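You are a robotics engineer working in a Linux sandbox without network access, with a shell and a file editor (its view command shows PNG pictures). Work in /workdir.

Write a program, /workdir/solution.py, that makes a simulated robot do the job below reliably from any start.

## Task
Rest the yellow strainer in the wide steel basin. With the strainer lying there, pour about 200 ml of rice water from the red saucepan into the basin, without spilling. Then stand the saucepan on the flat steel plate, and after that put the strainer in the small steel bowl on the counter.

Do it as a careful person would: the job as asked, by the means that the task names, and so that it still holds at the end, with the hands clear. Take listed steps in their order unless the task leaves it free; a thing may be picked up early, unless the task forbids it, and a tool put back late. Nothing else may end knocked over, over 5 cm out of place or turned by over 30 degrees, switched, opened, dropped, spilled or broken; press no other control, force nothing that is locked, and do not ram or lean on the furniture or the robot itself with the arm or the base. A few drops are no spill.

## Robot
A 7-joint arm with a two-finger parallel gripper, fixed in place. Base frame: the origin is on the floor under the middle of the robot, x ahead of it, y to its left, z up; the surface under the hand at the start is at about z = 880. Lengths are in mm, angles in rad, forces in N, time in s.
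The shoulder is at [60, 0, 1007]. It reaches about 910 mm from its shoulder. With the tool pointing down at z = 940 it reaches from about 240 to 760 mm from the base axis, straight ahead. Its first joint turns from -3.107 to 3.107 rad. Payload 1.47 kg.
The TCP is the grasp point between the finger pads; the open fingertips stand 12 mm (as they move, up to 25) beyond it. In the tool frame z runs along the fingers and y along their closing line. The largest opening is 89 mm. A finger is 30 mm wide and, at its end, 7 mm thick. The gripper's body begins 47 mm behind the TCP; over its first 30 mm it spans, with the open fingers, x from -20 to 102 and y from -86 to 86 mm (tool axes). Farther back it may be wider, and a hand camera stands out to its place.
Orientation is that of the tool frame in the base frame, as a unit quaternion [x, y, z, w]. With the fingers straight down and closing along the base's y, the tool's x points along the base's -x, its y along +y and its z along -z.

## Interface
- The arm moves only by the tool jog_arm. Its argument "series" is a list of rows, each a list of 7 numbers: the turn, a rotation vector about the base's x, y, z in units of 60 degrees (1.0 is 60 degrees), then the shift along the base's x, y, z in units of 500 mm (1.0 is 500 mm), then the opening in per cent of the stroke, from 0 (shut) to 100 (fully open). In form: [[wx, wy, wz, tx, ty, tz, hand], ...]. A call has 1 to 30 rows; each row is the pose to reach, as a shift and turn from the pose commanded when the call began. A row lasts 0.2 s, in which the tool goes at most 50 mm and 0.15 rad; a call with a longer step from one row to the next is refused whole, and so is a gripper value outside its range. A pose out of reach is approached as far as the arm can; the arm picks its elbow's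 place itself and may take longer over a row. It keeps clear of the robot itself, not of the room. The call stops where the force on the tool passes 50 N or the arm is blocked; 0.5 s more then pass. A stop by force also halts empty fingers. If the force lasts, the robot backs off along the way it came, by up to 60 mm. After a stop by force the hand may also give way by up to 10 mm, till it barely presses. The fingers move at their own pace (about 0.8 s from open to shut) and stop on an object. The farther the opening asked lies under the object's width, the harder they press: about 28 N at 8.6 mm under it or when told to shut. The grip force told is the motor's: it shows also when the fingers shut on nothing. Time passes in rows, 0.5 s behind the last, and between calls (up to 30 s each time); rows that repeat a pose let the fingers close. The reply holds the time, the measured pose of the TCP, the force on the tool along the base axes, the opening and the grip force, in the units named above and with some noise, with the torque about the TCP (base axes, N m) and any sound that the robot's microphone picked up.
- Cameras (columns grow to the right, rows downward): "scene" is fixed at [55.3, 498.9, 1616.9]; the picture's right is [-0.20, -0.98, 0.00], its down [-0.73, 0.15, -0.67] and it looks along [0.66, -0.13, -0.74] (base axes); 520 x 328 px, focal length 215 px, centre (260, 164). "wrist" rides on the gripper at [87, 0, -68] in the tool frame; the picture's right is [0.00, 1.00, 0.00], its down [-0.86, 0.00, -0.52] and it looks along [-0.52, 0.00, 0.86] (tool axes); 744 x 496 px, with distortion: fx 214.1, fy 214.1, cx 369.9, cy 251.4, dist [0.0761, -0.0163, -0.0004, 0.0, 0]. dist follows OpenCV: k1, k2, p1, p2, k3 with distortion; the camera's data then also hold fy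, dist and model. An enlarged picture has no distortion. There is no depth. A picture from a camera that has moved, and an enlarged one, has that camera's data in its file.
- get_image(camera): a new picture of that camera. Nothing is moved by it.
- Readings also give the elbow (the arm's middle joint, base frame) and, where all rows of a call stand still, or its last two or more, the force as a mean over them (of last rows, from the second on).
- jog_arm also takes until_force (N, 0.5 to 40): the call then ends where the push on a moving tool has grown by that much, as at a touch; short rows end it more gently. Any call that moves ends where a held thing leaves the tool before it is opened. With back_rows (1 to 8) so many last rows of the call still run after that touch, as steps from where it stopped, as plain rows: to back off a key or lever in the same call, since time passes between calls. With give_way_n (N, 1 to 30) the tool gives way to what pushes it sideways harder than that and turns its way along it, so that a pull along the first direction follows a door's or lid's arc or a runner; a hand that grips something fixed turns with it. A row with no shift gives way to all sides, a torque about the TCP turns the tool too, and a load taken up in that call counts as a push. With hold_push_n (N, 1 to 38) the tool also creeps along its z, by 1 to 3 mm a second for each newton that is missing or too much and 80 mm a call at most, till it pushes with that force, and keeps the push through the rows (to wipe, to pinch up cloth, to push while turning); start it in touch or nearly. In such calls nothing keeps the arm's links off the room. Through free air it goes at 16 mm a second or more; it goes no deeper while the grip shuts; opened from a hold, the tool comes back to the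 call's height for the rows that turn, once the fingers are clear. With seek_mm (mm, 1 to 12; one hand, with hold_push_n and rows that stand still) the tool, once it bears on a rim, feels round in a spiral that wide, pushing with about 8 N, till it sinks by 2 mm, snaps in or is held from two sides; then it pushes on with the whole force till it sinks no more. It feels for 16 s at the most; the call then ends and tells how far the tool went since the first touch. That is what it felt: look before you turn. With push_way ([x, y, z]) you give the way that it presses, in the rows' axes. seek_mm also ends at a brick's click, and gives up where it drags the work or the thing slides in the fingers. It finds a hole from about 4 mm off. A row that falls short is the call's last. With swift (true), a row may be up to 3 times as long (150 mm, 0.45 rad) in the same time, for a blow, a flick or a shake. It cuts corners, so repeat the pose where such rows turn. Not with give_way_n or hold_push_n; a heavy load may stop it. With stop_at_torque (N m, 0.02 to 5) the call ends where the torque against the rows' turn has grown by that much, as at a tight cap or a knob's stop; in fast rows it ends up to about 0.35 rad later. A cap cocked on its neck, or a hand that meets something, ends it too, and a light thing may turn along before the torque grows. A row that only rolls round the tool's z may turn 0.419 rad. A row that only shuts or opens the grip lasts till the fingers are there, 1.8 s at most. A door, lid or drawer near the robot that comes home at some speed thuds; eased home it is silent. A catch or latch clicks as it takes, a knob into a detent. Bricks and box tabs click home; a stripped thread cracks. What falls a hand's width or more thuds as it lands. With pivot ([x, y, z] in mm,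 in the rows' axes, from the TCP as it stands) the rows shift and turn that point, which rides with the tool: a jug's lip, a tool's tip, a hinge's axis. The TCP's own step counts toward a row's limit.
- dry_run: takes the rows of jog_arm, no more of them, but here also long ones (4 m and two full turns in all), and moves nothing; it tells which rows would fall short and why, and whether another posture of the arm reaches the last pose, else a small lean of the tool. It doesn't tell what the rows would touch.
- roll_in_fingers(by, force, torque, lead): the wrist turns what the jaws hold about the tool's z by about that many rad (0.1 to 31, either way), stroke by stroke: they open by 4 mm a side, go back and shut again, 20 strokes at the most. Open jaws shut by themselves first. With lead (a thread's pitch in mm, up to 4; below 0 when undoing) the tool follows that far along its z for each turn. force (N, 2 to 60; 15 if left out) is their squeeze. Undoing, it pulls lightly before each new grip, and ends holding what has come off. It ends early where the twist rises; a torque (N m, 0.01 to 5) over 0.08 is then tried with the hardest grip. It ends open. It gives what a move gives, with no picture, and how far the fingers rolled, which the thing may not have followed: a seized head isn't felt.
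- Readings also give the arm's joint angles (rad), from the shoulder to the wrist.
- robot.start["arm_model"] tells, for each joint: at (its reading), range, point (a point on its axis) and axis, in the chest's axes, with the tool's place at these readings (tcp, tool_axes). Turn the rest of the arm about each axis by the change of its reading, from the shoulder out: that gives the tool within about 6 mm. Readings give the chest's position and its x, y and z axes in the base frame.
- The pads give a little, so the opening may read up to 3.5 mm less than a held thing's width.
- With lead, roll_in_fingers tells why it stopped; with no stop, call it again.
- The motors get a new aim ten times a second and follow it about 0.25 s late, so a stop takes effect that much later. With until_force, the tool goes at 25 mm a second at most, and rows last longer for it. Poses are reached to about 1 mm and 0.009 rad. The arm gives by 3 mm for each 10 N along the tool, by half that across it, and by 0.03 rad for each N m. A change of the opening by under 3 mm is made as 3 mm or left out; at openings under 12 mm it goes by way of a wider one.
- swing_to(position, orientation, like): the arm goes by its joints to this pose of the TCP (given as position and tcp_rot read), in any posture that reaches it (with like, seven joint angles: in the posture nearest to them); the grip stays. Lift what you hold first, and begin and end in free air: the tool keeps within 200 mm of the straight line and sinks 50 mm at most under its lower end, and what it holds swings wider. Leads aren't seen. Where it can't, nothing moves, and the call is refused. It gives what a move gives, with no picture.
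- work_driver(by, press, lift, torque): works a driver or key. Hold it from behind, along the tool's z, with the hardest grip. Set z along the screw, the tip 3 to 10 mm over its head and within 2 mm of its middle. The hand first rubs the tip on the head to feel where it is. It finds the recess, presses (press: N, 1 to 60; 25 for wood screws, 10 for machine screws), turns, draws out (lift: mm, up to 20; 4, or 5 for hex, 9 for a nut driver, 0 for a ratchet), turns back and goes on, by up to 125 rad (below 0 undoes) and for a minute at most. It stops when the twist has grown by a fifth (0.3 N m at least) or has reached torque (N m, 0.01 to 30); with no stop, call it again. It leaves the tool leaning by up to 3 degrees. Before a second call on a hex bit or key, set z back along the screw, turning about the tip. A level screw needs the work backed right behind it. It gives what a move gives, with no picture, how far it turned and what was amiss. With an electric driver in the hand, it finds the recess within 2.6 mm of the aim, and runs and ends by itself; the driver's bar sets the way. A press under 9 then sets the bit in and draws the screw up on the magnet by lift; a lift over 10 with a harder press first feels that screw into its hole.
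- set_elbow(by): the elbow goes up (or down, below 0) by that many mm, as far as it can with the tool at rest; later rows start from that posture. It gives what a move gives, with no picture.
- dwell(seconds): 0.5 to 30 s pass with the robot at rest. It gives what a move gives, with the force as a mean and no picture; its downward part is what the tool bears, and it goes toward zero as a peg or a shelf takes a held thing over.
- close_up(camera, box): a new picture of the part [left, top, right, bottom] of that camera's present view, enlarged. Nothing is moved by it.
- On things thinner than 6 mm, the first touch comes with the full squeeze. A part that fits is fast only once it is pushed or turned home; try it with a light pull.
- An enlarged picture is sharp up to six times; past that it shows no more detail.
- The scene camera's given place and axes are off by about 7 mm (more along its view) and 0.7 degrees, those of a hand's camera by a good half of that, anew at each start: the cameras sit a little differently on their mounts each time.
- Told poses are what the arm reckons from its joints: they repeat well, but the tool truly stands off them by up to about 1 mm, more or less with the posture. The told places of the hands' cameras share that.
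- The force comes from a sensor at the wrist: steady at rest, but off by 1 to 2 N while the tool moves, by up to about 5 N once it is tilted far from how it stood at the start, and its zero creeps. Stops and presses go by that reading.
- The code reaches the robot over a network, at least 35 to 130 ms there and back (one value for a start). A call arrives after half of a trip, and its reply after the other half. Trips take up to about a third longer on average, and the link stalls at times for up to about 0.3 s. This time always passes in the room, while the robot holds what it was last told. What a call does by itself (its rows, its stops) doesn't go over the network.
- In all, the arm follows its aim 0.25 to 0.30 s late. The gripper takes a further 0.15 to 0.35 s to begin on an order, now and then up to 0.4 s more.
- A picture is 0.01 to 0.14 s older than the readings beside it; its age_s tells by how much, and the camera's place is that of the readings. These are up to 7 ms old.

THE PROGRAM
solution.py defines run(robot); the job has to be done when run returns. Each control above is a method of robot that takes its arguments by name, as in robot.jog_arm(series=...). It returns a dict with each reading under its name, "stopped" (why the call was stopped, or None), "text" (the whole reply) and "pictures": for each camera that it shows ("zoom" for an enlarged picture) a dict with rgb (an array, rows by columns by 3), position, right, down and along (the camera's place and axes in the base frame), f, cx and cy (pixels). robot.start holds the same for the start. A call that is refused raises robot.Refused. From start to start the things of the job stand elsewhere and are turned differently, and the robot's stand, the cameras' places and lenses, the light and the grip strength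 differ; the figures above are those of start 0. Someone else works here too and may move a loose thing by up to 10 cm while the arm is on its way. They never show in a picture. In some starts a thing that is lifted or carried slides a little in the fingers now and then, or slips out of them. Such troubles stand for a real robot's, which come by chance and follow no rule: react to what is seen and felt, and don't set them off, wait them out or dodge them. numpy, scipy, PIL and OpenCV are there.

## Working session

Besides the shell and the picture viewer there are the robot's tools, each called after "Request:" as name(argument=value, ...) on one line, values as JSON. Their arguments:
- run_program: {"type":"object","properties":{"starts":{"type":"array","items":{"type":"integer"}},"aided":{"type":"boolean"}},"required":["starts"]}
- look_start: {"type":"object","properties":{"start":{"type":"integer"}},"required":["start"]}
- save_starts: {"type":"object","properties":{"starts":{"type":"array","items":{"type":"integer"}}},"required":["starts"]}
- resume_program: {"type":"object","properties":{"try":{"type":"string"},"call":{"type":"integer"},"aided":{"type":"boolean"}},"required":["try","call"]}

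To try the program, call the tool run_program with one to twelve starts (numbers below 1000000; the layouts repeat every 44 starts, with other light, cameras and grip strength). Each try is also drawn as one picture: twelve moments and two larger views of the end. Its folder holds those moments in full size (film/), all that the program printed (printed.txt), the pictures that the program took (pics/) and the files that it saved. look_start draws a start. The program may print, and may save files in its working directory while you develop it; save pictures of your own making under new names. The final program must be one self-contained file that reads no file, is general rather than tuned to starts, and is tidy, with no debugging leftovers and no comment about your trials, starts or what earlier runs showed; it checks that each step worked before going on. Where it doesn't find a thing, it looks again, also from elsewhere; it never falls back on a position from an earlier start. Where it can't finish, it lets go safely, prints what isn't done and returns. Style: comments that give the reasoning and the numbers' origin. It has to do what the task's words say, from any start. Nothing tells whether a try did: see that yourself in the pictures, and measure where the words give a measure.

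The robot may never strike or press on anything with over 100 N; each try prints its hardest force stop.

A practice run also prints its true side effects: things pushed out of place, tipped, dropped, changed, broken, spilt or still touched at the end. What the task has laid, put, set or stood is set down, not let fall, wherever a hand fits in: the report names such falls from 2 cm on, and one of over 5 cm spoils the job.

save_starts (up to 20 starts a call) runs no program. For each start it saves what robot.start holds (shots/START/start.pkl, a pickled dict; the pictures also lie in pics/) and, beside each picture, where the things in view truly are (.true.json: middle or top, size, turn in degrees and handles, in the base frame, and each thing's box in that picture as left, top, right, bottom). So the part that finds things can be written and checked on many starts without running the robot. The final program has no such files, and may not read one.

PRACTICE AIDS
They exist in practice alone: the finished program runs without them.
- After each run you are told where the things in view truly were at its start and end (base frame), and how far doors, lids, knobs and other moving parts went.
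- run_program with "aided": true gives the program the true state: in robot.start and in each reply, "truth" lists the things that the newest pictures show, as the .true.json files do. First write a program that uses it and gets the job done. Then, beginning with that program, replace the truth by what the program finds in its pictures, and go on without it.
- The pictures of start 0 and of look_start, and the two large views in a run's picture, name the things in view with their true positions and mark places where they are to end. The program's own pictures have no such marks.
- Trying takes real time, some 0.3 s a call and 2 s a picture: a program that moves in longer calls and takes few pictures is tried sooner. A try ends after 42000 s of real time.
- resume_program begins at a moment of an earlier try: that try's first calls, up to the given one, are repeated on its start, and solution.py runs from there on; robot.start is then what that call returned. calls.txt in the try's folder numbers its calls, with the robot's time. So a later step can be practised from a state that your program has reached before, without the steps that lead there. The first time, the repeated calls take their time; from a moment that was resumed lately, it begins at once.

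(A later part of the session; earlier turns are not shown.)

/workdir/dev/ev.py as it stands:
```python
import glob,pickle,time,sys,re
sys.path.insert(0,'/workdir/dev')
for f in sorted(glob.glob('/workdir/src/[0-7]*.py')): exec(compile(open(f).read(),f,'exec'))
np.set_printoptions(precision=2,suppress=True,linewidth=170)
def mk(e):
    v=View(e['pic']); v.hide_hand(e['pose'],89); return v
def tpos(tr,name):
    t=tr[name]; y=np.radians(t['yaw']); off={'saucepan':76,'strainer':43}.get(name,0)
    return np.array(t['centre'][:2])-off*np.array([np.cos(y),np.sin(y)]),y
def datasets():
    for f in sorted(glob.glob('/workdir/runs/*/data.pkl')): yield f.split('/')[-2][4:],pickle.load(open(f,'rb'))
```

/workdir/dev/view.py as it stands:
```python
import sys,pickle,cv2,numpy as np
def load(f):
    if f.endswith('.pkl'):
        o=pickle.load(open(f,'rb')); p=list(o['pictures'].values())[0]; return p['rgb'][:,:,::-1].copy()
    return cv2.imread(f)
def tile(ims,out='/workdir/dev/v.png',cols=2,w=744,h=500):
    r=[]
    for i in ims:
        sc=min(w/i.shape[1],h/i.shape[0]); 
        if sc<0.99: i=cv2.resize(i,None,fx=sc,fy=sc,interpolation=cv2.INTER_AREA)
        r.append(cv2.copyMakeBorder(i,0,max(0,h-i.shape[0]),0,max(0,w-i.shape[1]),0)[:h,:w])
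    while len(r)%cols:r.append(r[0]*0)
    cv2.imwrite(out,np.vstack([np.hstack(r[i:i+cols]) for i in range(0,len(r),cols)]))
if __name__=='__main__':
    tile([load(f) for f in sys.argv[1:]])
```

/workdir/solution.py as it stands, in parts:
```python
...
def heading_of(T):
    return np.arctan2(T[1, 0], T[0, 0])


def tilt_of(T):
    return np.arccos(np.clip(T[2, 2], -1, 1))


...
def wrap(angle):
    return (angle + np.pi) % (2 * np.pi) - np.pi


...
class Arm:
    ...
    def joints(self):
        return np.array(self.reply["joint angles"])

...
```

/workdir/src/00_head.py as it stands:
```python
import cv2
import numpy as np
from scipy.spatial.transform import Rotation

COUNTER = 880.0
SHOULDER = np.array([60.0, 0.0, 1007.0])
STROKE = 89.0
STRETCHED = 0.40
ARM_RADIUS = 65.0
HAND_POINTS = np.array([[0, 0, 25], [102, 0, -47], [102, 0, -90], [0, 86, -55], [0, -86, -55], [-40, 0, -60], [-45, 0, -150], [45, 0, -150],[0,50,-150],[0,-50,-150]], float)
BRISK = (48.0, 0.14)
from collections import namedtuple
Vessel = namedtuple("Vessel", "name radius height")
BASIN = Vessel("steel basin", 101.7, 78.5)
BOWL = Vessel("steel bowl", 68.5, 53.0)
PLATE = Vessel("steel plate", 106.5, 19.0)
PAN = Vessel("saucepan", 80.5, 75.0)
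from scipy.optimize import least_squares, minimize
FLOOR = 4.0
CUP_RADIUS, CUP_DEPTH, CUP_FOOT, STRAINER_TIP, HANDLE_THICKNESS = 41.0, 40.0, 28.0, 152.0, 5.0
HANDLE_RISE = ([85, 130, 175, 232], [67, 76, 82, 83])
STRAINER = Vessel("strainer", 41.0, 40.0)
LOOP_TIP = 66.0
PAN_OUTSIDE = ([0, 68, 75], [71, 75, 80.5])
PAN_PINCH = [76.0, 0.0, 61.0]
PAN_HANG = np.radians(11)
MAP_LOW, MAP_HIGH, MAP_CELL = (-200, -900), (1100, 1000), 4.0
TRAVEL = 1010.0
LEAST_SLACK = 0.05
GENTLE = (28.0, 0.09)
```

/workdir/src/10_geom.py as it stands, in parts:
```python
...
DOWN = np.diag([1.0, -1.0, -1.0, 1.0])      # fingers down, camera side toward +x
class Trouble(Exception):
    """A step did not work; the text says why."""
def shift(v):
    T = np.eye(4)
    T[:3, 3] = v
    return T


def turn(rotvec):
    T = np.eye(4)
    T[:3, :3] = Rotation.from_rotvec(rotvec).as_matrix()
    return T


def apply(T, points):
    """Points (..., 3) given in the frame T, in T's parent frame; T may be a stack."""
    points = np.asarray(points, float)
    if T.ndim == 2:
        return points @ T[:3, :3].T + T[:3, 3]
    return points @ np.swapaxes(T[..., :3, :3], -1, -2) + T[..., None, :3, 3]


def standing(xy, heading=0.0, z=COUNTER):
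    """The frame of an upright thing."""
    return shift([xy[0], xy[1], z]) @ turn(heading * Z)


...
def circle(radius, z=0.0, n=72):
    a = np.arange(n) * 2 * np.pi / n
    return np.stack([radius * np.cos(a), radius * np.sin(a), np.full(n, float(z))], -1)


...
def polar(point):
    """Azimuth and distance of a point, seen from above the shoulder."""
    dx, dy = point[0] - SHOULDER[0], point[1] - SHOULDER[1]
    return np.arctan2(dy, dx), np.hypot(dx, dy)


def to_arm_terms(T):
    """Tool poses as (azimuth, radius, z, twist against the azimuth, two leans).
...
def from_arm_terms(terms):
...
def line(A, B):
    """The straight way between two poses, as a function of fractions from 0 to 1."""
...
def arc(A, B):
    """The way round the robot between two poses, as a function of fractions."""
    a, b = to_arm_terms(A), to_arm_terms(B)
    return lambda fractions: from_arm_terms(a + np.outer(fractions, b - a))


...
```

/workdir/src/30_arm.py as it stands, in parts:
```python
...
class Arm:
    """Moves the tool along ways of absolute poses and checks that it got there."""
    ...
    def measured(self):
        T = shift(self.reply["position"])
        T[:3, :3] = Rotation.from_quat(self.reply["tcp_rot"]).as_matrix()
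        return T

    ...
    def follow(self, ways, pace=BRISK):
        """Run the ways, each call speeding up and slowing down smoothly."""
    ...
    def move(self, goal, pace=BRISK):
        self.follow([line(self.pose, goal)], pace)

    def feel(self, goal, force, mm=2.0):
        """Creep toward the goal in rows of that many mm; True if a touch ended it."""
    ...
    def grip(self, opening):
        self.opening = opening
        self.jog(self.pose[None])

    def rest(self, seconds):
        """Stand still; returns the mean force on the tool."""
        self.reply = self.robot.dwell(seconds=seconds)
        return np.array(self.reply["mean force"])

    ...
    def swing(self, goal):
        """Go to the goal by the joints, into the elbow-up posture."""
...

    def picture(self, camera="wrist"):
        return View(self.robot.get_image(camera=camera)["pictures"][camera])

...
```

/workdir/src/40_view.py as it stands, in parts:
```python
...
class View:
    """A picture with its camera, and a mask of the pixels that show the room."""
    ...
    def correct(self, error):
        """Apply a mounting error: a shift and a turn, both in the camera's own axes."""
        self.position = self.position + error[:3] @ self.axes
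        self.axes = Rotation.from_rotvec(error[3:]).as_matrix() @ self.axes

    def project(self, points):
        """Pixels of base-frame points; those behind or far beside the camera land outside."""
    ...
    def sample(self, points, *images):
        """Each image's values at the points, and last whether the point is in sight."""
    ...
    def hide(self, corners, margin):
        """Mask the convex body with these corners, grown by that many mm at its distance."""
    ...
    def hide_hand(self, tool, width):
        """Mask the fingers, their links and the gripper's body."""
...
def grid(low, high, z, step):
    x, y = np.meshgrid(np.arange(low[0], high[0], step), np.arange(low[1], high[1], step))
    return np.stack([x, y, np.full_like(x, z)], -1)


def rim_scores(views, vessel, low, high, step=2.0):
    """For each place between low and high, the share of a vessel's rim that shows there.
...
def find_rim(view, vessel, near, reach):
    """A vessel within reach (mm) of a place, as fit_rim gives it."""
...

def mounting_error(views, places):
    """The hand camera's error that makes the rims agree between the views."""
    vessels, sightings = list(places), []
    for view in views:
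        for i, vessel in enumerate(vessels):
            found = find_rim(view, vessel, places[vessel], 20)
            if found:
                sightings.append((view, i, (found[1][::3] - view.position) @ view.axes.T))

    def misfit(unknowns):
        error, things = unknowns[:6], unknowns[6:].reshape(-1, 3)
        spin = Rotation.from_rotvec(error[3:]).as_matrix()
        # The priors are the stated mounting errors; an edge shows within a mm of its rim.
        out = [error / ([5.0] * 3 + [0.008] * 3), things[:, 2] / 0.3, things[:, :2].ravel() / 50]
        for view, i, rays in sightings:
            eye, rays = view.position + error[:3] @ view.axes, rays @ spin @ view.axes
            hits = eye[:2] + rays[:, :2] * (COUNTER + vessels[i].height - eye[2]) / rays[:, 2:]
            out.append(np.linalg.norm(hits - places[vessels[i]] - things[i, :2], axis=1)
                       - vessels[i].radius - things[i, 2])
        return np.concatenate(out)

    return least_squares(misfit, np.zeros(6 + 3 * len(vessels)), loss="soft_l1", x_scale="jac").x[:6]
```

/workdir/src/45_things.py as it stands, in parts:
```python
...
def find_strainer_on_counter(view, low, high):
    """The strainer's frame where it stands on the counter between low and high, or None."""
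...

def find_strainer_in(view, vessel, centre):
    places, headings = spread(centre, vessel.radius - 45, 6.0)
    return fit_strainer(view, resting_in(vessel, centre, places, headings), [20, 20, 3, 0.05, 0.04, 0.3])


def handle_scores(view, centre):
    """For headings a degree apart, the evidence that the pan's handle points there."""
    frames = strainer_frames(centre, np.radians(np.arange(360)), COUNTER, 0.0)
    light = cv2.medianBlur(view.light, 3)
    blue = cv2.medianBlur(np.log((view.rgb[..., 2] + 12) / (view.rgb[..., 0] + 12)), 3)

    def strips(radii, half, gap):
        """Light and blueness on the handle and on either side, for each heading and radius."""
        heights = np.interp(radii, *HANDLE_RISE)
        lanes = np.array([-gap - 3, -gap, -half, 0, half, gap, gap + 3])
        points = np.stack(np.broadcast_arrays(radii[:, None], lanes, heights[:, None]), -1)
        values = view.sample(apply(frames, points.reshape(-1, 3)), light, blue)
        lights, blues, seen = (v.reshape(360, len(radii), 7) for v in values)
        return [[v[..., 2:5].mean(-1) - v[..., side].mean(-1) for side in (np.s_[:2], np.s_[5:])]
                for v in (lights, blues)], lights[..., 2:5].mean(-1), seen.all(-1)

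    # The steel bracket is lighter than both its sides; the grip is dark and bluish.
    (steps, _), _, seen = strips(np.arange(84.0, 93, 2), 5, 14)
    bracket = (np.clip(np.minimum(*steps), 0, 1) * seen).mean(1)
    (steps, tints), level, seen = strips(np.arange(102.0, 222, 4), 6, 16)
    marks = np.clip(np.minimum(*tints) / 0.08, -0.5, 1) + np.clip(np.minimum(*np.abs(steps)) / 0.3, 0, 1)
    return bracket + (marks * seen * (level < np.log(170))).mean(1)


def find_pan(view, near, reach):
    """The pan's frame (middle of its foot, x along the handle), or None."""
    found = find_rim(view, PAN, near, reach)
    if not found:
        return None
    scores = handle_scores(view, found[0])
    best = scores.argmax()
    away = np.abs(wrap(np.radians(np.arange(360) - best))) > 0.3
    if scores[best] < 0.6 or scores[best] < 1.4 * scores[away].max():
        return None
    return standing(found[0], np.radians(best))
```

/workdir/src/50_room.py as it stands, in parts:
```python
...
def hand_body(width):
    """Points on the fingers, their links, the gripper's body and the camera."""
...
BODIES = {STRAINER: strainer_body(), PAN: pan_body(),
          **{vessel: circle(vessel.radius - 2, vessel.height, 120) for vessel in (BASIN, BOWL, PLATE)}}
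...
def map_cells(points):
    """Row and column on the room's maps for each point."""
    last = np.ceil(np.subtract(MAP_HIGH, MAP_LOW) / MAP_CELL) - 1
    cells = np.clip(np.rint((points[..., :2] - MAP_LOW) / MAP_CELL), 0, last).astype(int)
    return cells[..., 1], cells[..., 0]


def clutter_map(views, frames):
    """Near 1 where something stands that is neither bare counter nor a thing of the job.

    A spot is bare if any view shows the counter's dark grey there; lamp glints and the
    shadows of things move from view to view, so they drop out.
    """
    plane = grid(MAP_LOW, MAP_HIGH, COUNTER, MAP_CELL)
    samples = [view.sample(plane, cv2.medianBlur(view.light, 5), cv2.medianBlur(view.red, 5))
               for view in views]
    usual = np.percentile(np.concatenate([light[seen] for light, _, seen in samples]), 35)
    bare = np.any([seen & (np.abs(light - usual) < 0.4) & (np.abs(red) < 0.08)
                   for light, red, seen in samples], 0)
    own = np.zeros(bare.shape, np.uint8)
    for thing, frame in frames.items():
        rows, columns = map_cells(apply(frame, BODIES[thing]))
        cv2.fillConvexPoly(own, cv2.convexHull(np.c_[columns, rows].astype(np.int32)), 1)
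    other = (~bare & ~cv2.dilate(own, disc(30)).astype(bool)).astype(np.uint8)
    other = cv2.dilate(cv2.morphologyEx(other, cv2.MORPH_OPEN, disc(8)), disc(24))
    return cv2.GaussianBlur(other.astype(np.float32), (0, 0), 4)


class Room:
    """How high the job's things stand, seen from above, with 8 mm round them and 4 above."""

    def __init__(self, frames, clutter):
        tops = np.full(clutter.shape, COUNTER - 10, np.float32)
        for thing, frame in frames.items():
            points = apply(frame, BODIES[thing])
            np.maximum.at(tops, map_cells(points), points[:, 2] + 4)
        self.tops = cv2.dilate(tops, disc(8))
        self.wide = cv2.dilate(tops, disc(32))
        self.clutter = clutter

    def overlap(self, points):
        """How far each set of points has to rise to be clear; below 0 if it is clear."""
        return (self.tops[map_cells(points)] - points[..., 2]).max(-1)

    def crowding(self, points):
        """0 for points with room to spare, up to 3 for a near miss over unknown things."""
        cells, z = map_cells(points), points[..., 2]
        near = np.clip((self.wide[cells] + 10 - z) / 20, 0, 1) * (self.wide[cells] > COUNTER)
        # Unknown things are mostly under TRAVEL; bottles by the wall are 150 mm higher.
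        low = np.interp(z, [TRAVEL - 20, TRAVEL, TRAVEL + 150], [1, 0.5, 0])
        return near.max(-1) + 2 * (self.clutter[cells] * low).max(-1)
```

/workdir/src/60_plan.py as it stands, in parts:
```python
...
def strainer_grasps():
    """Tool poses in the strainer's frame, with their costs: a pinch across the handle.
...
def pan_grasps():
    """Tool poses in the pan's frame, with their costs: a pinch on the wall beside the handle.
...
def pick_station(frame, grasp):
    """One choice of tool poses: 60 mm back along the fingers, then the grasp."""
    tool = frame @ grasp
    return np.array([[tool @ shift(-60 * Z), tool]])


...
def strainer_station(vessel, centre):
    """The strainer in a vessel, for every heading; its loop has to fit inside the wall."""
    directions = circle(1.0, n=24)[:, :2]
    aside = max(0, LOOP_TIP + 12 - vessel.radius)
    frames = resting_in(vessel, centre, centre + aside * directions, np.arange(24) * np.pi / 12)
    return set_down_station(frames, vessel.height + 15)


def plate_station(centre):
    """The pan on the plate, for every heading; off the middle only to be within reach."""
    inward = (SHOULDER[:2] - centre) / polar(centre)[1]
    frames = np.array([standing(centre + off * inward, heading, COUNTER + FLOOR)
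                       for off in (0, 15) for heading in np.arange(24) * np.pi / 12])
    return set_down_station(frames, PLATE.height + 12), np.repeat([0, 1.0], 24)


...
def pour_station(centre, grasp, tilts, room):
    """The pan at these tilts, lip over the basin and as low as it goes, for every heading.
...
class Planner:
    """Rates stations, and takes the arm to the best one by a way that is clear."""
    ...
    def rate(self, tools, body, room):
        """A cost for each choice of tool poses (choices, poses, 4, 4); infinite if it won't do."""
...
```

View /workdir/dev/v.png

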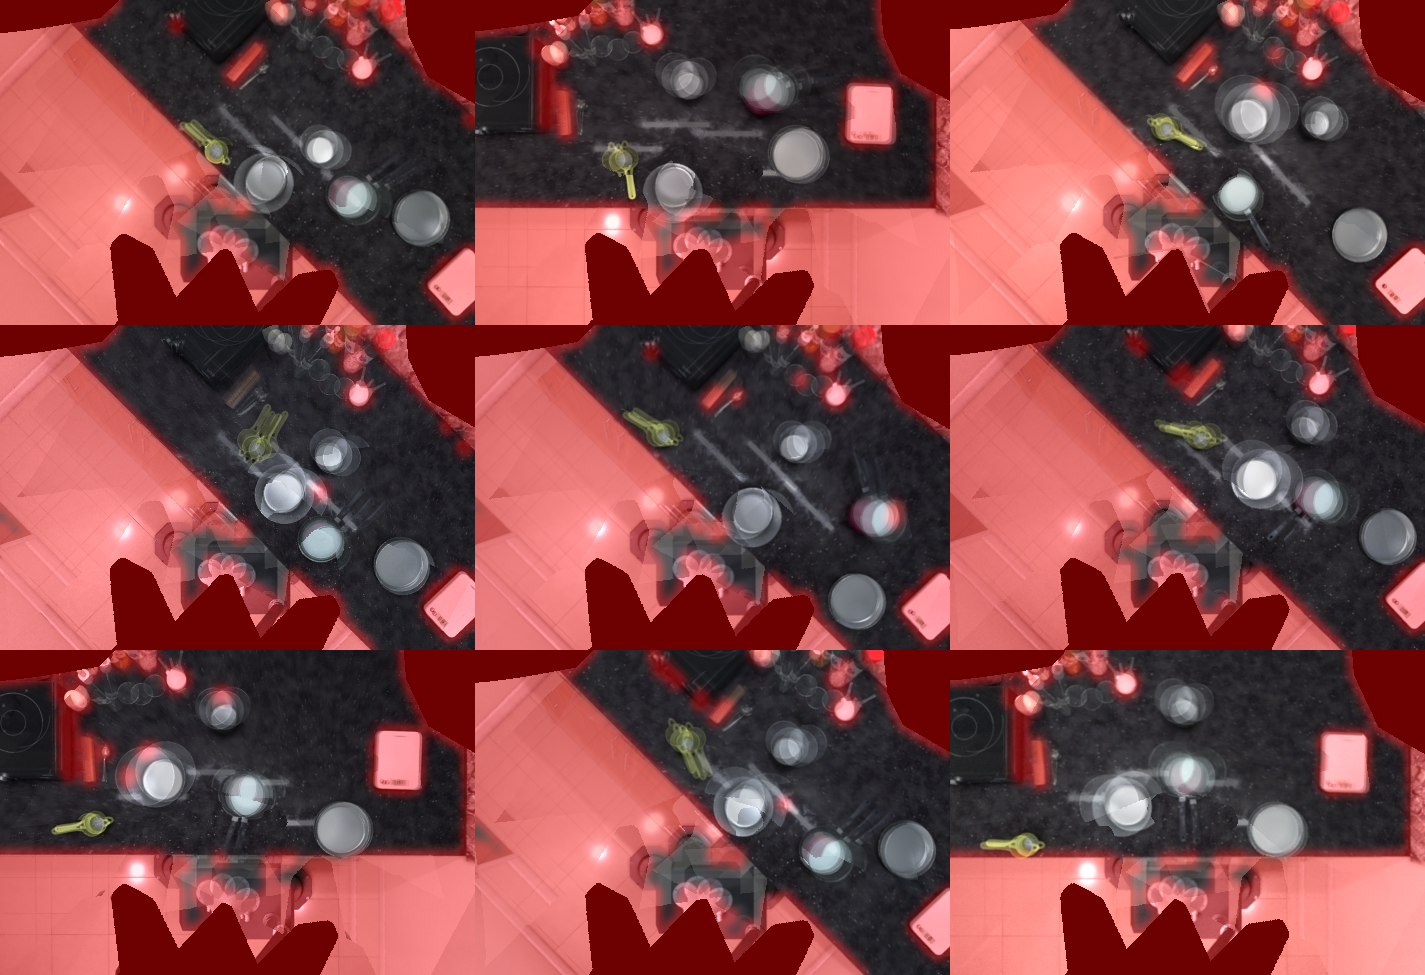

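```bash
cd /workdir; python3 - <<'E'
p='/workdir/src/50_room.py'; s=open(p).read()
a=s.index('def clutter_map'); b=s.index('class Room')
s=s[:a]+s[b:]
s=s.replace("def __init__(self, frames, clutter):","def __init__(self, frames):").replace("np.full(clutter.shape, COUNTER - 10, np.float32)","np.full(grid(MAP_LOW, MAP_HIGH, 0.0, MAP_CELL).shape[:2], COUNTER - 10, np.float32)").replace("        self.clutter = clutter\n","")
a=s.index('    def crowding')
s=s[:a]+'''    def crowding(self, points):
        """0 for points with room to spare; more for a near miss, and for reaching far out.

        Glasses and bottles stand toward the wall and are hard to see, so everything is
        kept on the robot's side and high where there is a choice.
        """
        wide, z = self.wide[map_cells(points)], points[..., 2]
        near = np.clip((wide + 10 - z) / 20, 0, 1) * (wide > COUNTER)
        out = np.maximum(0, np.linalg.norm(points[..., :2] - SHOULDER[:2], axis=-1) - 620) / 100
        return near.max(-1) + (out * np.interp(z, [TRAVEL - 20, TRAVEL + 250], [1, 0])).max(-1)
'''
open(p,'w').write(s)
p='/workdir/src/30_arm.py'; s=open(p).read()
a=s.index('    def picture(self')
s=s[:a].rstrip()+'\n'
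open(p,'w').write(s)
E
cat > src/70_job.py <<'E'
# ---------------------------------------------------------------- the job

class Job:
    """What is known of the things, and the steps of the job."""

    def __init__(self, robot):
        self.robot = robot
        self.arm = Arm(robot)
        self.planner = Planner(self.arm)
        self.frames = {}             # where each thing stands that is not in the hand
        self.held = None             # the thing in the hand, and
        self.grasp = None            # the tool's pose in its frame
        self.strainer_in = None      # the vessel that the strainer lies in
        self.pan_foot = 0.0          # how far above the counter the pan stands
        self.camera_error = np.zeros(6)
        self.first_view = self.view_of(robot.start["pictures"]["wrist"])
        self.mount = apply(np.linalg.inv(self.arm.pose), self.first_view.position)
        along = self.first_view.axes[2] @ self.arm.pose[:3, :3]
        self.nadir = np.arctan2(-along[0], along[2])     # the lean that points the camera down

    # ---- what is where

    def place(self, thing):
        return self.frames[thing][:2, 3]

    def room(self, *without):
        return Room({thing: frame for thing, frame in self.frames.items() if thing not in without})

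    def body(self, thing=None, grasp=None):
        """Points of the hand and of a thing in it (by default the one held), in the tool frame."""
        if thing is None:
            thing, grasp = self.held, self.grasp
        if thing is None:
            return hand_body(self.arm.opening)
        return np.concatenate([hand_body(OPENING[thing]), apply(np.linalg.inv(grasp), BODIES[thing])])

    def go(self, tools, costs=0.0, without=()):
        """Take the hand to the best of a station's choices, and return that choice."""
        costs = costs + self.planner.rate(tools, self.body(), self.room(*without))
        i = self.planner.go(tools, costs, self.body(), self.room(), GENTLE if self.held is PAN else BRISK)
        return tools[i]

    # ---- looking

    def view_of(self, picture):
        view = View(picture)
        view.correct(self.camera_error)
        view.hide_hand(self.arm.measured(), self.arm.width)
        return view

    def picture(self):
        return self.view_of(self.robot.get_image(camera="wrist")["pictures"]["wrist"])

    def picture_of_room(self):
        """A picture with the held thing masked too."""
        view = self.picture()
        if self.held:
            frame, points = self.arm.measured() @ np.linalg.inv(self.grasp), BODIES[self.held]
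            handle = points[:, 0] > self.held.radius - 1
            view.hide(apply(frame, points[~handle][::3]), 6)
            view.hide(apply(frame, points[handle]), 6)
        return view

    def camera_above(self, azimuth, radius, z, lean):
        """The tool pose that puts the camera there, leaning outward by that much."""
        T = turn(azimuth * Z) @ turn(-lean * Y) @ DOWN
        T[:3, 3] = SHOULDER + [radius * np.cos(azimuth), radius * np.sin(azimuth), z - SHOULDER[2]]
        return T @ shift(-self.mount)

    def unfold(self):
        """Swing from wherever the arm is into the elbow-up posture, high over the counter."""
        azimuth = polar(self.arm.pose[:3, 3])[0]
        for radius, z in ((450, 1400), (400, 1350), (500, 1320), (380, 1450)):
            if self.arm.swing(self.camera_above(azimuth, radius, z, self.nadir)):
                return
        raise Trouble("the arm finds no way into its working posture")

    def survey(self):
        """Find all five things from high up, and calibrate the camera on their rims."""
        self.unfold()
        views = []
        # Each view takes in 900 by 600 mm; four of them cover all that the arm can reach.
        for azimuths, radius in (((-0.8, -0.15, 0.5, 1.15), 450), ((-1.1, -0.45, 0.2, 0.85, 1.5), 560)):
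            for azimuth in azimuths[::1 if polar(self.arm.pose[:3, 3])[0] < 0.2 else -1]:
                self.arm.follow([arc(self.arm.pose, self.camera_above(azimuth, radius, 1420, self.nadir))])
                views.append(self.picture())
            places = find_vessels(views)
            strainer = find_strainer_anywhere(views)
            if len(places) == 4 and strainer is not None:
                break
        else:
            missing = [thing.name for thing in (BASIN, PLATE, PAN, BOWL) if thing not in places]
            raise Trouble("not found: " + ", ".join(missing or [STRAINER.name]))
        self.camera_error = mounting_error(views + [self.first_view], places)
        self.frames = {vessel: standing(xy) for vessel, xy in places.items()}
        self.frames[STRAINER] = strainer
        self.locate(PAN)

    def viewpoints(self, xy):
        """Tool poses from which to look at a place, and how poor each one's view is."""
        azimuth, radius = polar(xy)
        sideways = np.array([0, -90, 90, -180, 180]) / radius
        if self.held is PAN:                             # it stays level, so only the twist is free
            level = to_arm_terms(self.grasp)
            options = np.stack(np.meshgrid(azimuth + sideways, radius - np.array([-30, 50, 130, 210, 290]),
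                                           TRAVEL + self.grasp[2, 3] + np.array([10, 70]),
                                           np.arange(-5, 6) * 0.5, *level[4:]), -1).reshape(-1, 6)
            tools = from_arm_terms(options[options[:, 1] > 280])
        else:
            tools = np.array([self.camera_above(azimuth + aside, near, 1280,
                                                self.nadir - 0.2 + np.arctan2(radius - near, 340))
                              for aside in sideways
                              for near in np.clip(radius - np.array([30, -60, 120]), 380, 680)])
        rings = np.concatenate([circle(60, n=12), circle(110, n=24), circle(170, n=12)]) + np.r_[xy, COUNTER + 50]
        local = apply(np.linalg.inv(tools), rings)
        seen = self.last_view.sample(apply(self.last_view.tool, local))[0]
        rays = rings - apply(tools, self.mount[None])
        steep = rays[..., 2] ** 2 / (rays ** 2).sum(-1)
        travel = np.abs(to_arm_terms(tools)[:, 3] - to_arm_terms(self.arm.pose)[3])
        return tools, 10 * (1 - (seen * steep).mean(1)) + 0.2 * travel

    def recognise(self, view, thing, reach):
        """The frame of a thing that is within reach (mm) of where it was, or None."""
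        near = self.place(thing)
        if thing is PAN:
            return find_pan(view, near, reach, self.pan_foot)
        if thing is not STRAINER:
            found = find_rim(view, thing, near, reach)
            return found and standing(found[0])
        if self.strainer_in is None:
            return find_strainer_on_counter(view, near - reach - 160, near + reach + 160)
        vessel = self.recognise(view, self.strainer_in, reach)
        if vessel is None:
            return None
        self.frames[self.strainer_in] = vessel
        return find_strainer_in(view, self.strainer_in, vessel[:2, 3])

    def locate(self, thing, looks=4):
        """Look at a thing from close by, and again from elsewhere till it is found."""
        self.last_view = self.picture_of_room()
        self.last_view.tool = self.arm.measured()
        tools, costs = self.viewpoints(self.place(thing))
        for _ in range(looks):
            pose = self.go(tools[:, None], costs)[0]
            frame = self.recognise(self.picture_of_room(), thing, MOVED)
            if frame is not None:
                self.frames[thing] = frame
                return
            costs = costs + 5 * (np.linalg.norm(tools[:, :3, 3] - pose[:3, 3], axis=1) < 80)
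        raise Trouble(f"the {thing.name} is not to be seen")

    def has_moved(self, thing):
        """A last glance from just above: does the thing's outline show, but not where it was?"""
        return False

    # ---- taking and setting down

    def choose_grasp(self, thing, grasps, stations):
        """Pick choices and their costs, counting the best way to serve each later station."""
        room = self.room(thing)
        picks = np.concatenate([pick_station(self.frames[thing], grasp) for grasp, _ in grasps])
        costs = self.planner.rate(picks, hand_body(OPENING[thing]), room)
        for i, (grasp, cost) in enumerate(grasps):
            costs[i] += cost
            for station in stations:
                if np.isfinite(costs[i]):
                    frames, extra, without = station(grasp)
                    rated = self.planner.rate(frames @ grasp, self.body(thing, grasp), self.room(thing, *without))
                    costs[i] += (rated + extra).min()
        return picks, costs

    def take(self, thing, grasps, stations):
        """Grasp a thing and lift it a little; the grasp has to suit the later stations."""
        arm = self.arm
        for _ in range(TRIES):
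            self.locate(thing)
            picks, costs = self.choose_grasp(thing, grasps, stations)
            arm.grip(OPENING[thing])
            hover, tool = picks[self.planner.go(picks, costs, self.body(), self.room())]
            if self.has_moved(thing):
                continue
            if not arm.feel(tool, 6, mm=5):
                arm.grip(0)
                arm.rest(0.5)
                if abs(arm.width - GRIPPED[thing]) < 6:
                    self.held, self.grasp = thing, np.linalg.inv(self.frames.pop(thing)) @ tool
                    return
                arm.grip(OPENING[thing])
            arm.move(hover, GENTLE)
        raise Trouble(f"the {thing.name} could not be grasped")

    def lift(self, height):
        self.arm.move(shift(height * Z) @ self.arm.pose, (8, 0.05))

    def set_down(self, tool, force):
        """Lower what is held till it bears, open, and draw the hand back."""
        arm = self.arm
        arm.move(shift(14 * Z) @ tool, GENTLE)
        arm.feel(shift(-8 * Z) @ tool, force, mm=1.5)
        self.frames[self.held] = arm.pose @ np.linalg.inv(self.grasp)
        arm.grip(OPENING[self.held])
        arm.rest(0.5)
        self.held = None
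        arm.move(arm.pose @ shift(-60 * Z), GENTLE)

    # ---- the steps

    def lay_strainer(self, vessel, shun=None):
        """Move the strainer into a vessel."""
        def station(_):
            frames = strainer_station(vessel, self.place(vessel))
            costs = 0.0 if shun is None else 3 * np.maximum(0, 0.5 + frames[:, 0, :2, 0] @ shun)
            return frames, costs, [vessel]

        self.take(STRAINER, strainer_grasps(), [station])
        self.lift(30 if self.strainer_in is None else self.strainer_in.height + 15)
        self.strainer_in = None
        self.locate(vessel)
        frames, costs, without = station(None)
        self.set_down(self.go(frames @ self.grasp, costs, without)[1], 1.5)
        self.strainer_in = vessel
        self.locate(STRAINER)

    def pour_choices(self, grasp, room=None):
        frames, costs = pour_station(self.place(BASIN), grasp, self.tilts, room or self.room(PAN))
        return frames, costs, [BASIN]

    def plate_choices(self, _):
        return *plate_station(self.place(PLATE)), [PLATE]

    def rest_strainer_in_basin(self):
        """The strainer's handle has to point away from where the pan will come from."""
        self.tilts = np.radians([0, 15, 30, 42, 52])
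        strainer = self.frames.pop(STRAINER)
        grasps = pan_grasps()
        costs = self.choose_grasp(PAN, grasps, [self.pour_choices, self.plate_choices])[1]
        grasp = grasps[costs.argmin()][0]
        frames, costs, without = self.pour_choices(grasp)
        costs = costs + self.planner.rate(frames @ grasp, self.body(PAN, grasp), self.room(PAN, *without))
        side = frames[costs.argmin(), 0, :2, 3] - self.place(BASIN)
        self.frames[STRAINER] = strainer
        self.lay_strainer(BASIN, shun=side / np.linalg.norm(side))

    def pour(self):
        arm = self.arm
        self.take(PAN, pan_grasps(), [self.pour_choices, self.plate_choices])
        self.lift(30)
        self.locate(BASIN)
        frames, costs, without = self.pour_choices(self.grasp)
        tools = self.go(frames @ self.grasp, costs, without)
        self.picture()
        arm.follow([line(A, B) for A, B in zip(tools[:2], tools[1:3])], (10, 0.04))
        arm.follow([line(tools[2], tools[3])], (5, 0.012))
        arm.rest(3)
        self.picture()
        arm.follow([line(A, B) for A, B in zip(tools[3:0:-1], tools[2::-1])], (12, 0.05))
        arm.rest(1)
        self.picture()

    def stand_pan_on_plate(self):
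        self.locate(PLATE)
        frames, costs, without = self.plate_choices(None)
        self.set_down(self.go(frames @ self.grasp, costs, without)[1], 5)
        self.pan_foot = FLOOR
        self.locate(PAN)

    def put_strainer_in_bowl(self):
        self.lay_strainer(BOWL)


def run(robot):
    job = Job(robot)
    job.survey()
    job.rest_strainer_in_basin()
    job.pour()
    job.stand_pan_on_plate()
    job.put_strainer_in_bowl()
E
cat >> src/00_head.py <<'E'
OPENING = {STRAINER: 48.0, PAN: 33.0}
GRIPPED = {STRAINER: 25.0, PAN: 10.0}
MOVED = 125.0
TRIES = 5
E
python3 - <<'E'
p='/workdir/src/45_things.py'; s=open(p).read()
s=s.replace("def handle_scores(view, centre):","def handle_scores(view, centre, foot):").replace("np.radians(np.arange(360)), COUNTER, 0.0)","np.radians(np.arange(360)), COUNTER + foot, 0.0)")
s=s.replace("def find_pan(view, near, reach):","def find_pan(view, near, reach, foot):").replace("found = find_rim(view, PAN, near, reach)","found = find_rim(view, PAN._replace(height=PAN.height + foot), near, reach)").replace("handle_scores(view, found[0])","handle_scores(view, found[0], foot)").replace("return standing(found[0], np.radians(best))","return standing(found[0], np.radians(best), COUNTER + foot)")
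s=s.replace("def find_strainer_in(","""def find_strainer_anywhere(views):
    frames = (find_strainer_on_counter(view, MAP_LOW, MAP_HIGH) for view in views[::-1])
    return next((frame for frame in frames if frame is not None), None)


def find_strainer_in(""")
open(p,'w').write(s)
p='/workdir/src/40_view.py'; s=open(p).read()
s=s.replace("def mounting_error(","""def find_vessels(views):
    \"\"\"The places of those vessels whose rims show in these views.

    The plainest rim goes first, as no two can share a place. Red beside its rim tells the
    pan from the steel ones.
    \"\"\"
    places = {}
    for vessel in (BASIN, PLATE, PAN, BOWL):
        spots, scores = rim_scores(views, vessel, MAP_LOW, MAP_HIGH, 3.0)
        for other, place in places.items():
            scores[np.linalg.norm(spots - place, axis=-1) < vessel.radius + other.radius - 40] = 0
        for _ in range(3):
            peak = spots.reshape(-1, 2)[scores.argmax()]
            scores[np.linalg.norm(spots - peak, axis=-1) < 30] = 0
            if any(find_rim(view, vessel, peak, 16) for view in views):
                places[vessel] = peak
                break
    return places


def mounting_error(""")
open(p,'w').write(s)
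E
cat > dev/t7.py <<'E'
exec(open('/workdir/dev/ev.py').read())
for name,d in datasets():
    vs=[mk(d[k]) for k in d if k.startswith('survey')]; tr=d['scene']['truth']; t=time.time()
    pl=find_vessels(vs); print(name,[int(np.linalg.norm(p-tpos(tr,V.name)[0])) for V,p in pl.items()],end=' ')
    # cross fits
    for V in (BASIN,PLATE,PAN,BOWL):
        for W in (BASIN,PLATE,PAN,BOWL):
            n=sum((r:=find_rim(v,V,tpos(tr,W.name)[0],40)) is not None for v in vs)
            if n and V is not W: print(V.name[-5:],'@',W.name[-5:],n,end='; ')
    print(f'{time.time()-t:.1f}')
E
python3 dev/t7.py
```

```text
start0 [6, 11, 8, 5] cepan @ plate 1;  bowl @ basin 2;  bowl @ cepan 3; 2.3
start10 [1, 12, 2, 7] cepan @ plate 1;  bowl @ basin 2;  bowl @ cepan 2; 2.0
start5 [8, 1, 0, 2] cepan @ plate 2;  bowl @ cepan 3; 2.0
start1 [4, 5, 6, 4] cepan @ plate 1;  bowl @ basin 2;  bowl @ cepan 2; 2.6
start11 [6, 10, 4, 5] cepan @ plate 2;  bowl @ basin 2;  bowl @ cepan 1; 2.5
start12 [3, 6, 3, 2] cepan @ plate 1;  bowl @ basin 2;  bowl @ cepan 2; 2.4
start2 [7, 8, 12, 6]  bowl @ basin 3;  bowl @ cepan 2; 2.3
start23 [3, 2, 4, 2] cepan @ basin 1; cepan @ plate 1;  bowl @ basin 2;  bowl @ cepan 2; 2.4
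start27 [1, 3, 4, 2]  bowl @ basin 3;  bowl @ cepan 3; 3.0
start3 [7, 8, 3, 8] cepan @ plate 2;  bowl @ basin 2;  bowl @ cepan 4; 2.8
start4 [1, 1, 7, 2]  bowl @ basin 3;  bowl @ cepan 2; 2.3
start6 [6, 5, 3, 1] basin @ plate 1; cepan @ plate 1;  bowl @ basin 2;  bowl @ cepan 3; 2.4
start7 [8, 7, 6, 4] cepan @ basin 1; cepan @ plate 2;  bowl @ basin 2;  bowl @ cepan 3; 2.3
start8 [2, 4, 3, 3] cepan @ plate 1;  bowl @ basin 3;  bowl @ cepan 2; 2.3
start9 [4, 8, 9, 7] plate @ basin 1; cepan @ plate 1;  bowl @ basin 3;  bowl @ cepan 2; 2.4
```

```bash
cd /workdir; df -h . | tail -1; cat > dev/hook.py <<'E'


# ---- dev hook
import pickle, inspect, traceback, time
np.set_printoptions(precision=2,suppress=True,linewidth=170)
LOG=[]; TRUTH={}
class Spy:
    def __init__(s,r): s._r=r; s.start=r.start; s.Refused=r.Refused; s.clock=0; s.note(r.start)
    def note(s,o):
        for t in o.get('truth') or []: TRUTH[t['name']]=t
        s.clock=o.get('clock',s.clock)
    def __getattr__(s,n):
        f=getattr(s._r,n)
        def g(**k):
            o=f(**k)
            st=[x.function for x in inspect.stack(0)[1:9] if x.function not in('g','run','<module>','<lambda>','w')]
            if n=='dry_run':
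                if 'would fall short' in o: print('  DRY',o[:200])
                return o
            s.note(o)
            e={q:o.get(q) for q in('clock','position','tcp_rot','grip_width','grasp_force','ft_force','mean force','moment','joint angles','stopped','truth')}; e['call']=n; e['stack']=st
            if o.get('pictures'):
                p=dict(list(o['pictures'].values())[0]); p['rgb']=cv2.imencode('.png',p['rgb'])[1]; e['pic']=p
                e['job']=dict(frames={k.name:v.copy() for k,v in JOB.frames.items()},held=JOB.held and JOB.held.name,grasp=JOB.grasp,err=JOB.camera_error)
            LOG.append(e)
            if o.get('stopped') and 'set_down' not in st: print('  STOP',st[:4],o['stopped'][:90])
            if 'sound' in o['text'].lower() or 'heard' in o['text'].lower(): print('  SOUND',st[:4],[l for l in o['text'].split('\n') if 'sound' in l.lower() or 'heard' in l.lower()])
            return o
        return g
def tp(name):
    t=TRUTH.get(name)
    if not t: return None
    y=np.radians(t['yaw']); off={'saucepan':76,'strainer':43}.get(name,0)
    return np.array(t['centre'][:2])-off*np.array([np.cos(y),np.sin(y)]),y
def spy(cls,name,fn):
    f=getattr(cls,name)
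    def w(s,*a,**k):
        r=f(s,*a,**k); fn(s,r,*a,**k); return r
    setattr(cls,name,w)
def _loc(j,r,thing,*a,**k):
    F=j.frames[thing]; t=tp(thing.name)
    if VERB: print(f'{j.robot.clock:5.0f} loc {thing.name[-6:]} {F[:3,3].round()} h{np.degrees(heading_of(F)):.0f} t{np.degrees(tilt_of(F)):.0f}', '' if t is None else f"err {np.linalg.norm(F[:2,3]-t[0]):.0f} {np.degrees(wrap(heading_of(F)-t[1])) if thing in(PAN,STRAINER) else 0:.0f} t{TRUTH[thing.name].get('tilt')}")
def _take(j,r,thing,*a,**k):
    g=j.grasp; t=to_arm_terms(g)
    print(f'{j.robot.clock:5.0f} took {thing.name} phi{np.degrees(np.arctan2(g[1,3],g[0,3])):.0f} lean{np.degrees(t[4:]).round()} w{j.arm.width} q{j.arm.joints.round(1)}')
VERB=1
spy(Job,'locate',_loc); spy(Job,'take',_take)
_init=Job.__init__
def _i(s,r):
    global JOB; JOB=s; _init(s,r)
Job.__init__=_i
_run=run
def run(robot):
    r=Spy(robot)
    try: _run(r)
    except Exception: print(traceback.format_exc()[-700:])
    finally: print('end',round(r.clock),len(LOG),'calls',sum('pic' in e for e in LOG),'pics'); pickle.dump(LOG,open('log.pkl','wb'))
E
cat > dev/build.sh <<'E'
#!/bin/bash
# build.sh [extra files...]: src parts (+ dev extras) -> solution.py
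cd /workdir; python3 - "$@" <<'P'
import glob,sys
parts=[open(f).read().strip('\n') for f in sorted(glob.glob('src/*.py'))+sys.argv[1:]]
open('solution.py','w').write('\n\n\n'.join(parts)+'\n')
P
python3 -m py_compile solution.py && wc -l solution.py
E
chmod +x dev/build.sh; dev/build.sh dev/hook.py
```

```text
/dev/vda        252G  1.9G   80G   3% /
1250 solution.py
```

Request:
run_program(starts=[0], aided=true)

```text
start 0: the program ran to its end; ended at 235 s after 157 calls; force stops 0; side effects: none; picture: runs/014_start0/film.png
truly, at the start (base frame, mm): strainer middle [392.0, -404.0, 900.0], turned 110.0 degrees; steel basin middle [420.0, -96.0, 919.0], turned 165.0 degrees; saucepan middle [742.0, 85.0, 922.0], turned -15.0 degrees; steel plate middle [533.0, 353.0, 890.0], turned 82.0 degrees; steel bowl middle [664.0, -235.0, 906.0], turned -175.0 degrees
truly, at the end (base frame, mm): strainer middle [650.0, -177.0, 916.0], turned 105.0 degrees; steel basin middle [418.0, -94.0, 919.0], turned 164.0 degrees; saucepan middle [533.0, 279.0, 926.0], turned -88.0 degrees; steel plate middle [533.0, 353.0, 890.0], turned 82.0 degrees; steel bowl middle [664.0, -235.0, 906.0], turned -175.0 degrees; steel tumbler middle [785.0, -285.0, 928.0], turned -90.0 degrees; spray head middle [810.0, -435.0, 957.0], turned -90.0 degrees; teaspoon middle [580.0, -475.0, 887.0], turned 7.0 degrees; spray bottle middle [810.0, -435.0, 947.0], turned -90.0 degrees; funnel middle [915.0, -200.0, 921.0], turned -50.0 degrees; top drawer unit drawer middle [452.0, -175.0, 755.0], slid to 0.0 (shut 0.0, open 475.0)
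truly, parts that move: top drawer unit drawer slides from 0 (shut) to 475 (open) mm: 0 at the start, 0 to 0 on the way, 0 at the end; second drawer unit drawer slides from 0 (shut) to 475 (open) mm: 0 at the start, 0 to 0 on the way, 0 at the end; dial turns from 0 (shut) to 355 (open) degrees: 0 at the start, 0 to 0 on the way, 0 at the end; kitchen scale tare button slides from 0 (shut) to 2 (open) mm: -0 at the start, -0 to -0 on the way, -0 at the end
   22 loc ucepan [668. 104. 880.] h-15 t0 err 1 0 t0
   28 loc rainer [ 405. -445.  920.] h109 t0 err 1 -1 t0
   46 loc rainer [ 477. -505.  920.] h112 t0 err 2 -1 t0
   56 took strainer phi0 lean[0. 0.] w25.2 q[-0.5  0.2 -0.4  1.9  0.1  1.   0.3]
   63 loc  basin [420. -97. 880.] h0 t0 err 1 0 t0
   80 loc rainer [419. -98. 931.] h-135 t18 err 3 0 t19
   84 loc ucepan [668. 104. 880.] h-15 t0 err 1 0 t0
  101 took saucepan phi-115 lean[-11.   0.] w9.9 q[-0.1  0.2  0.1  1.9  0.1  0.9 -2.5]
  119 loc  basin [421. -96. 880.] h0 t0 err 1 0 t0
  156 loc  plate [534. 352. 880.] h0 t0 err 1 0 t0
  186 loc ucepan [533. 357. 884.] h-90 t0 err 3 -2 t0
  190 loc rainer [417. -98. 931.] h-135 t18 err 3 -0 t19
  202 took strainer phi0 lean[0. 0.] w25.2 q[-0.5 -0.4  0.1  2.4 -0.3  1.3 -1.1]
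  212 loc l bowl [ 664. -236.  880.] h0 t0 err 1 0 t0
  235 loc rainer [ 661. -221.  930.] h105 t9 err 2 -0 t10
end 235 134 calls 34 pics
```

View /workdir/runs/014_start0/film.png

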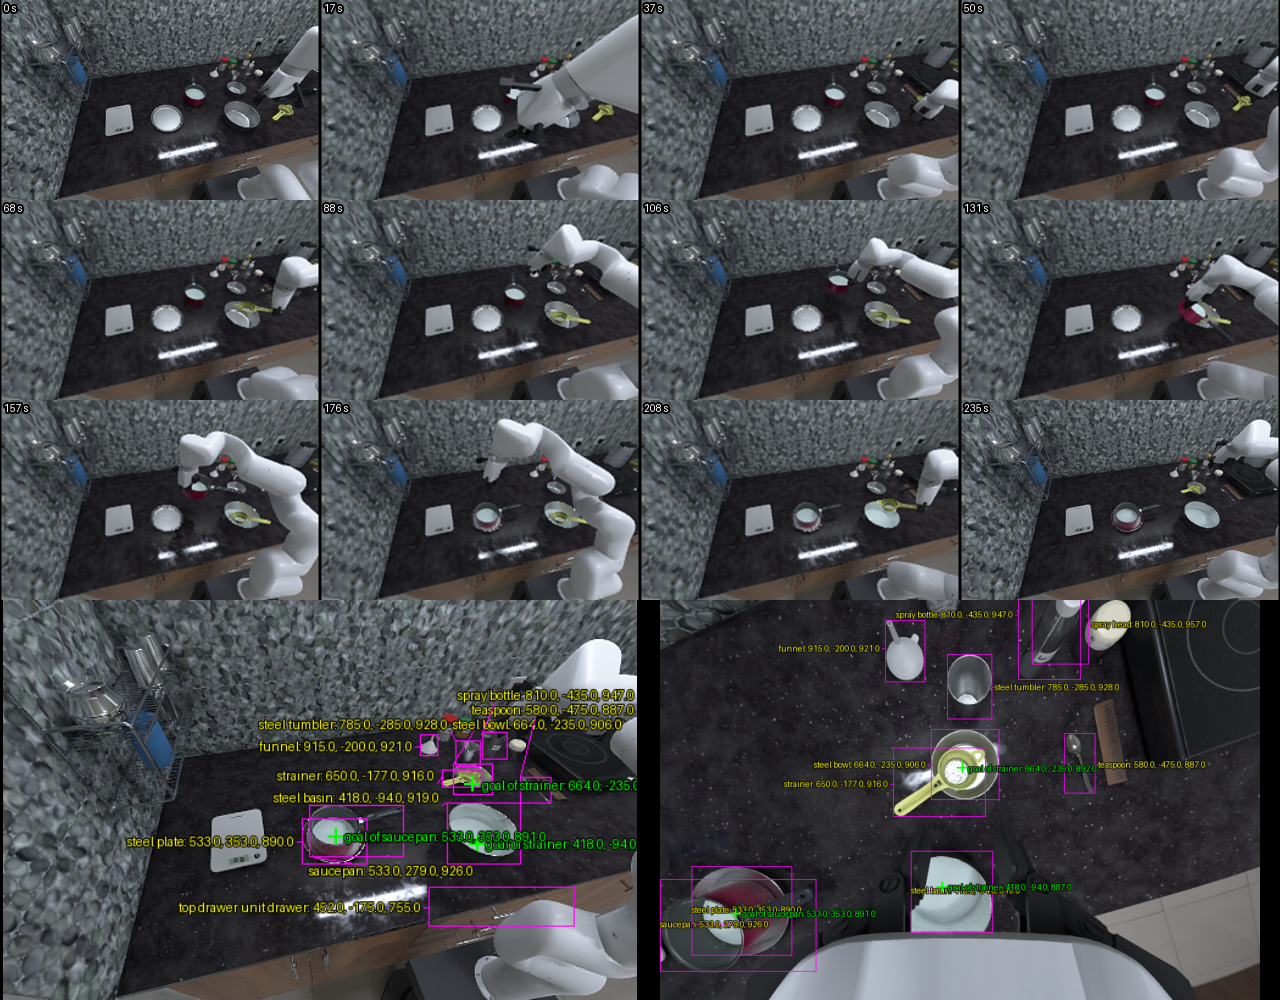

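```bash
cd /workdir; wc -l src/*; cat > dev/lg.py <<'E'
exec(open('/workdir/dev/ev.py').read())
from view import tile
def log(run): return pickle.load(open(glob.glob(f'/workdir/runs/{run}*/log.pkl')[0],'rb'))
def pose(e):
    T=shift(e['position']); T[:3,:3]=Rotation.from_quat(e['tcp_rot']).as_matrix(); return T
def rgb(e): return cv2.imdecode(e['pic']['rgb'],1)
def view(e,hide=True):
    v=View({**e['pic'],'rgb':rgb(e)}); v.correct(e['job']['err'])
    if hide: v.hide_hand(pose(e),e['grip_width'])
    return v
def pics(L): return [e for e in L if 'pic' in e]
def truth(e): return {t['name']:t for t in e['truth'] or []}
def draw(im,v,P,col=(0,0,255)):
    for u in v.project(P).reshape(-1,2): cv2.circle(im,(int(round(u[0]*16)),int(round(u[1]*16))),16,col,-1,cv2.LINE_AA,4)
def bgr(e): return rgb(e)[...,::-1].copy()
if __name__=='__main__' and len(sys.argv)>1 and sys.argv[0].endswith('lg.py'):
    L=log(sys.argv[1]); a,b=(int(x) for x in sys.argv[2:4]) if len(sys.argv)>3 else (0,9999); n=-1
    for i,e in enumerate(L):
        n+='pic' in e
        if a<=e['clock']<=b: print(i,f"{e['clock']:.0f}",e['call'][:3],n if 'pic' in e else '',[s for s in e['stack'] if s not in('jog','follow')][:2],np.round(e['position']).astype(int),e['grip_width'],e.get('mean force') or e['ft_force'],(e['stopped'] or '')[:30])
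E
python3 dev/lg.py 014 26 72
```

```text
   34 src/00_head.py
  122 src/10_geom.py
   86 src/20_kin.py
   98 src/30_arm.py
  205 src/40_view.py
  144 src/45_things.py
   70 src/50_room.py
  141 src/60_plan.py
  277 src/70_job.py
 1177 totalTraceback (most recent call last):
  File "/workdir/dev/lg.py", line 20, in <module>
    if a<=e['clock']<=b: print(i,f"{e['clock']:.0f}",e['call'][:3],n if 'pic' in e else '',[s for s in e['stack'] if s not in('jog','follow')][:2],np.round(e['position']).astype(int),e['grip_width'],e.get('mean force') or e['ft_force'],(e['stopped'] or '')[:30])
       ^^^^^^^^^^^^^^^^
TypeError: '<=' not supported between instances of 'int' and 'NoneType'
```

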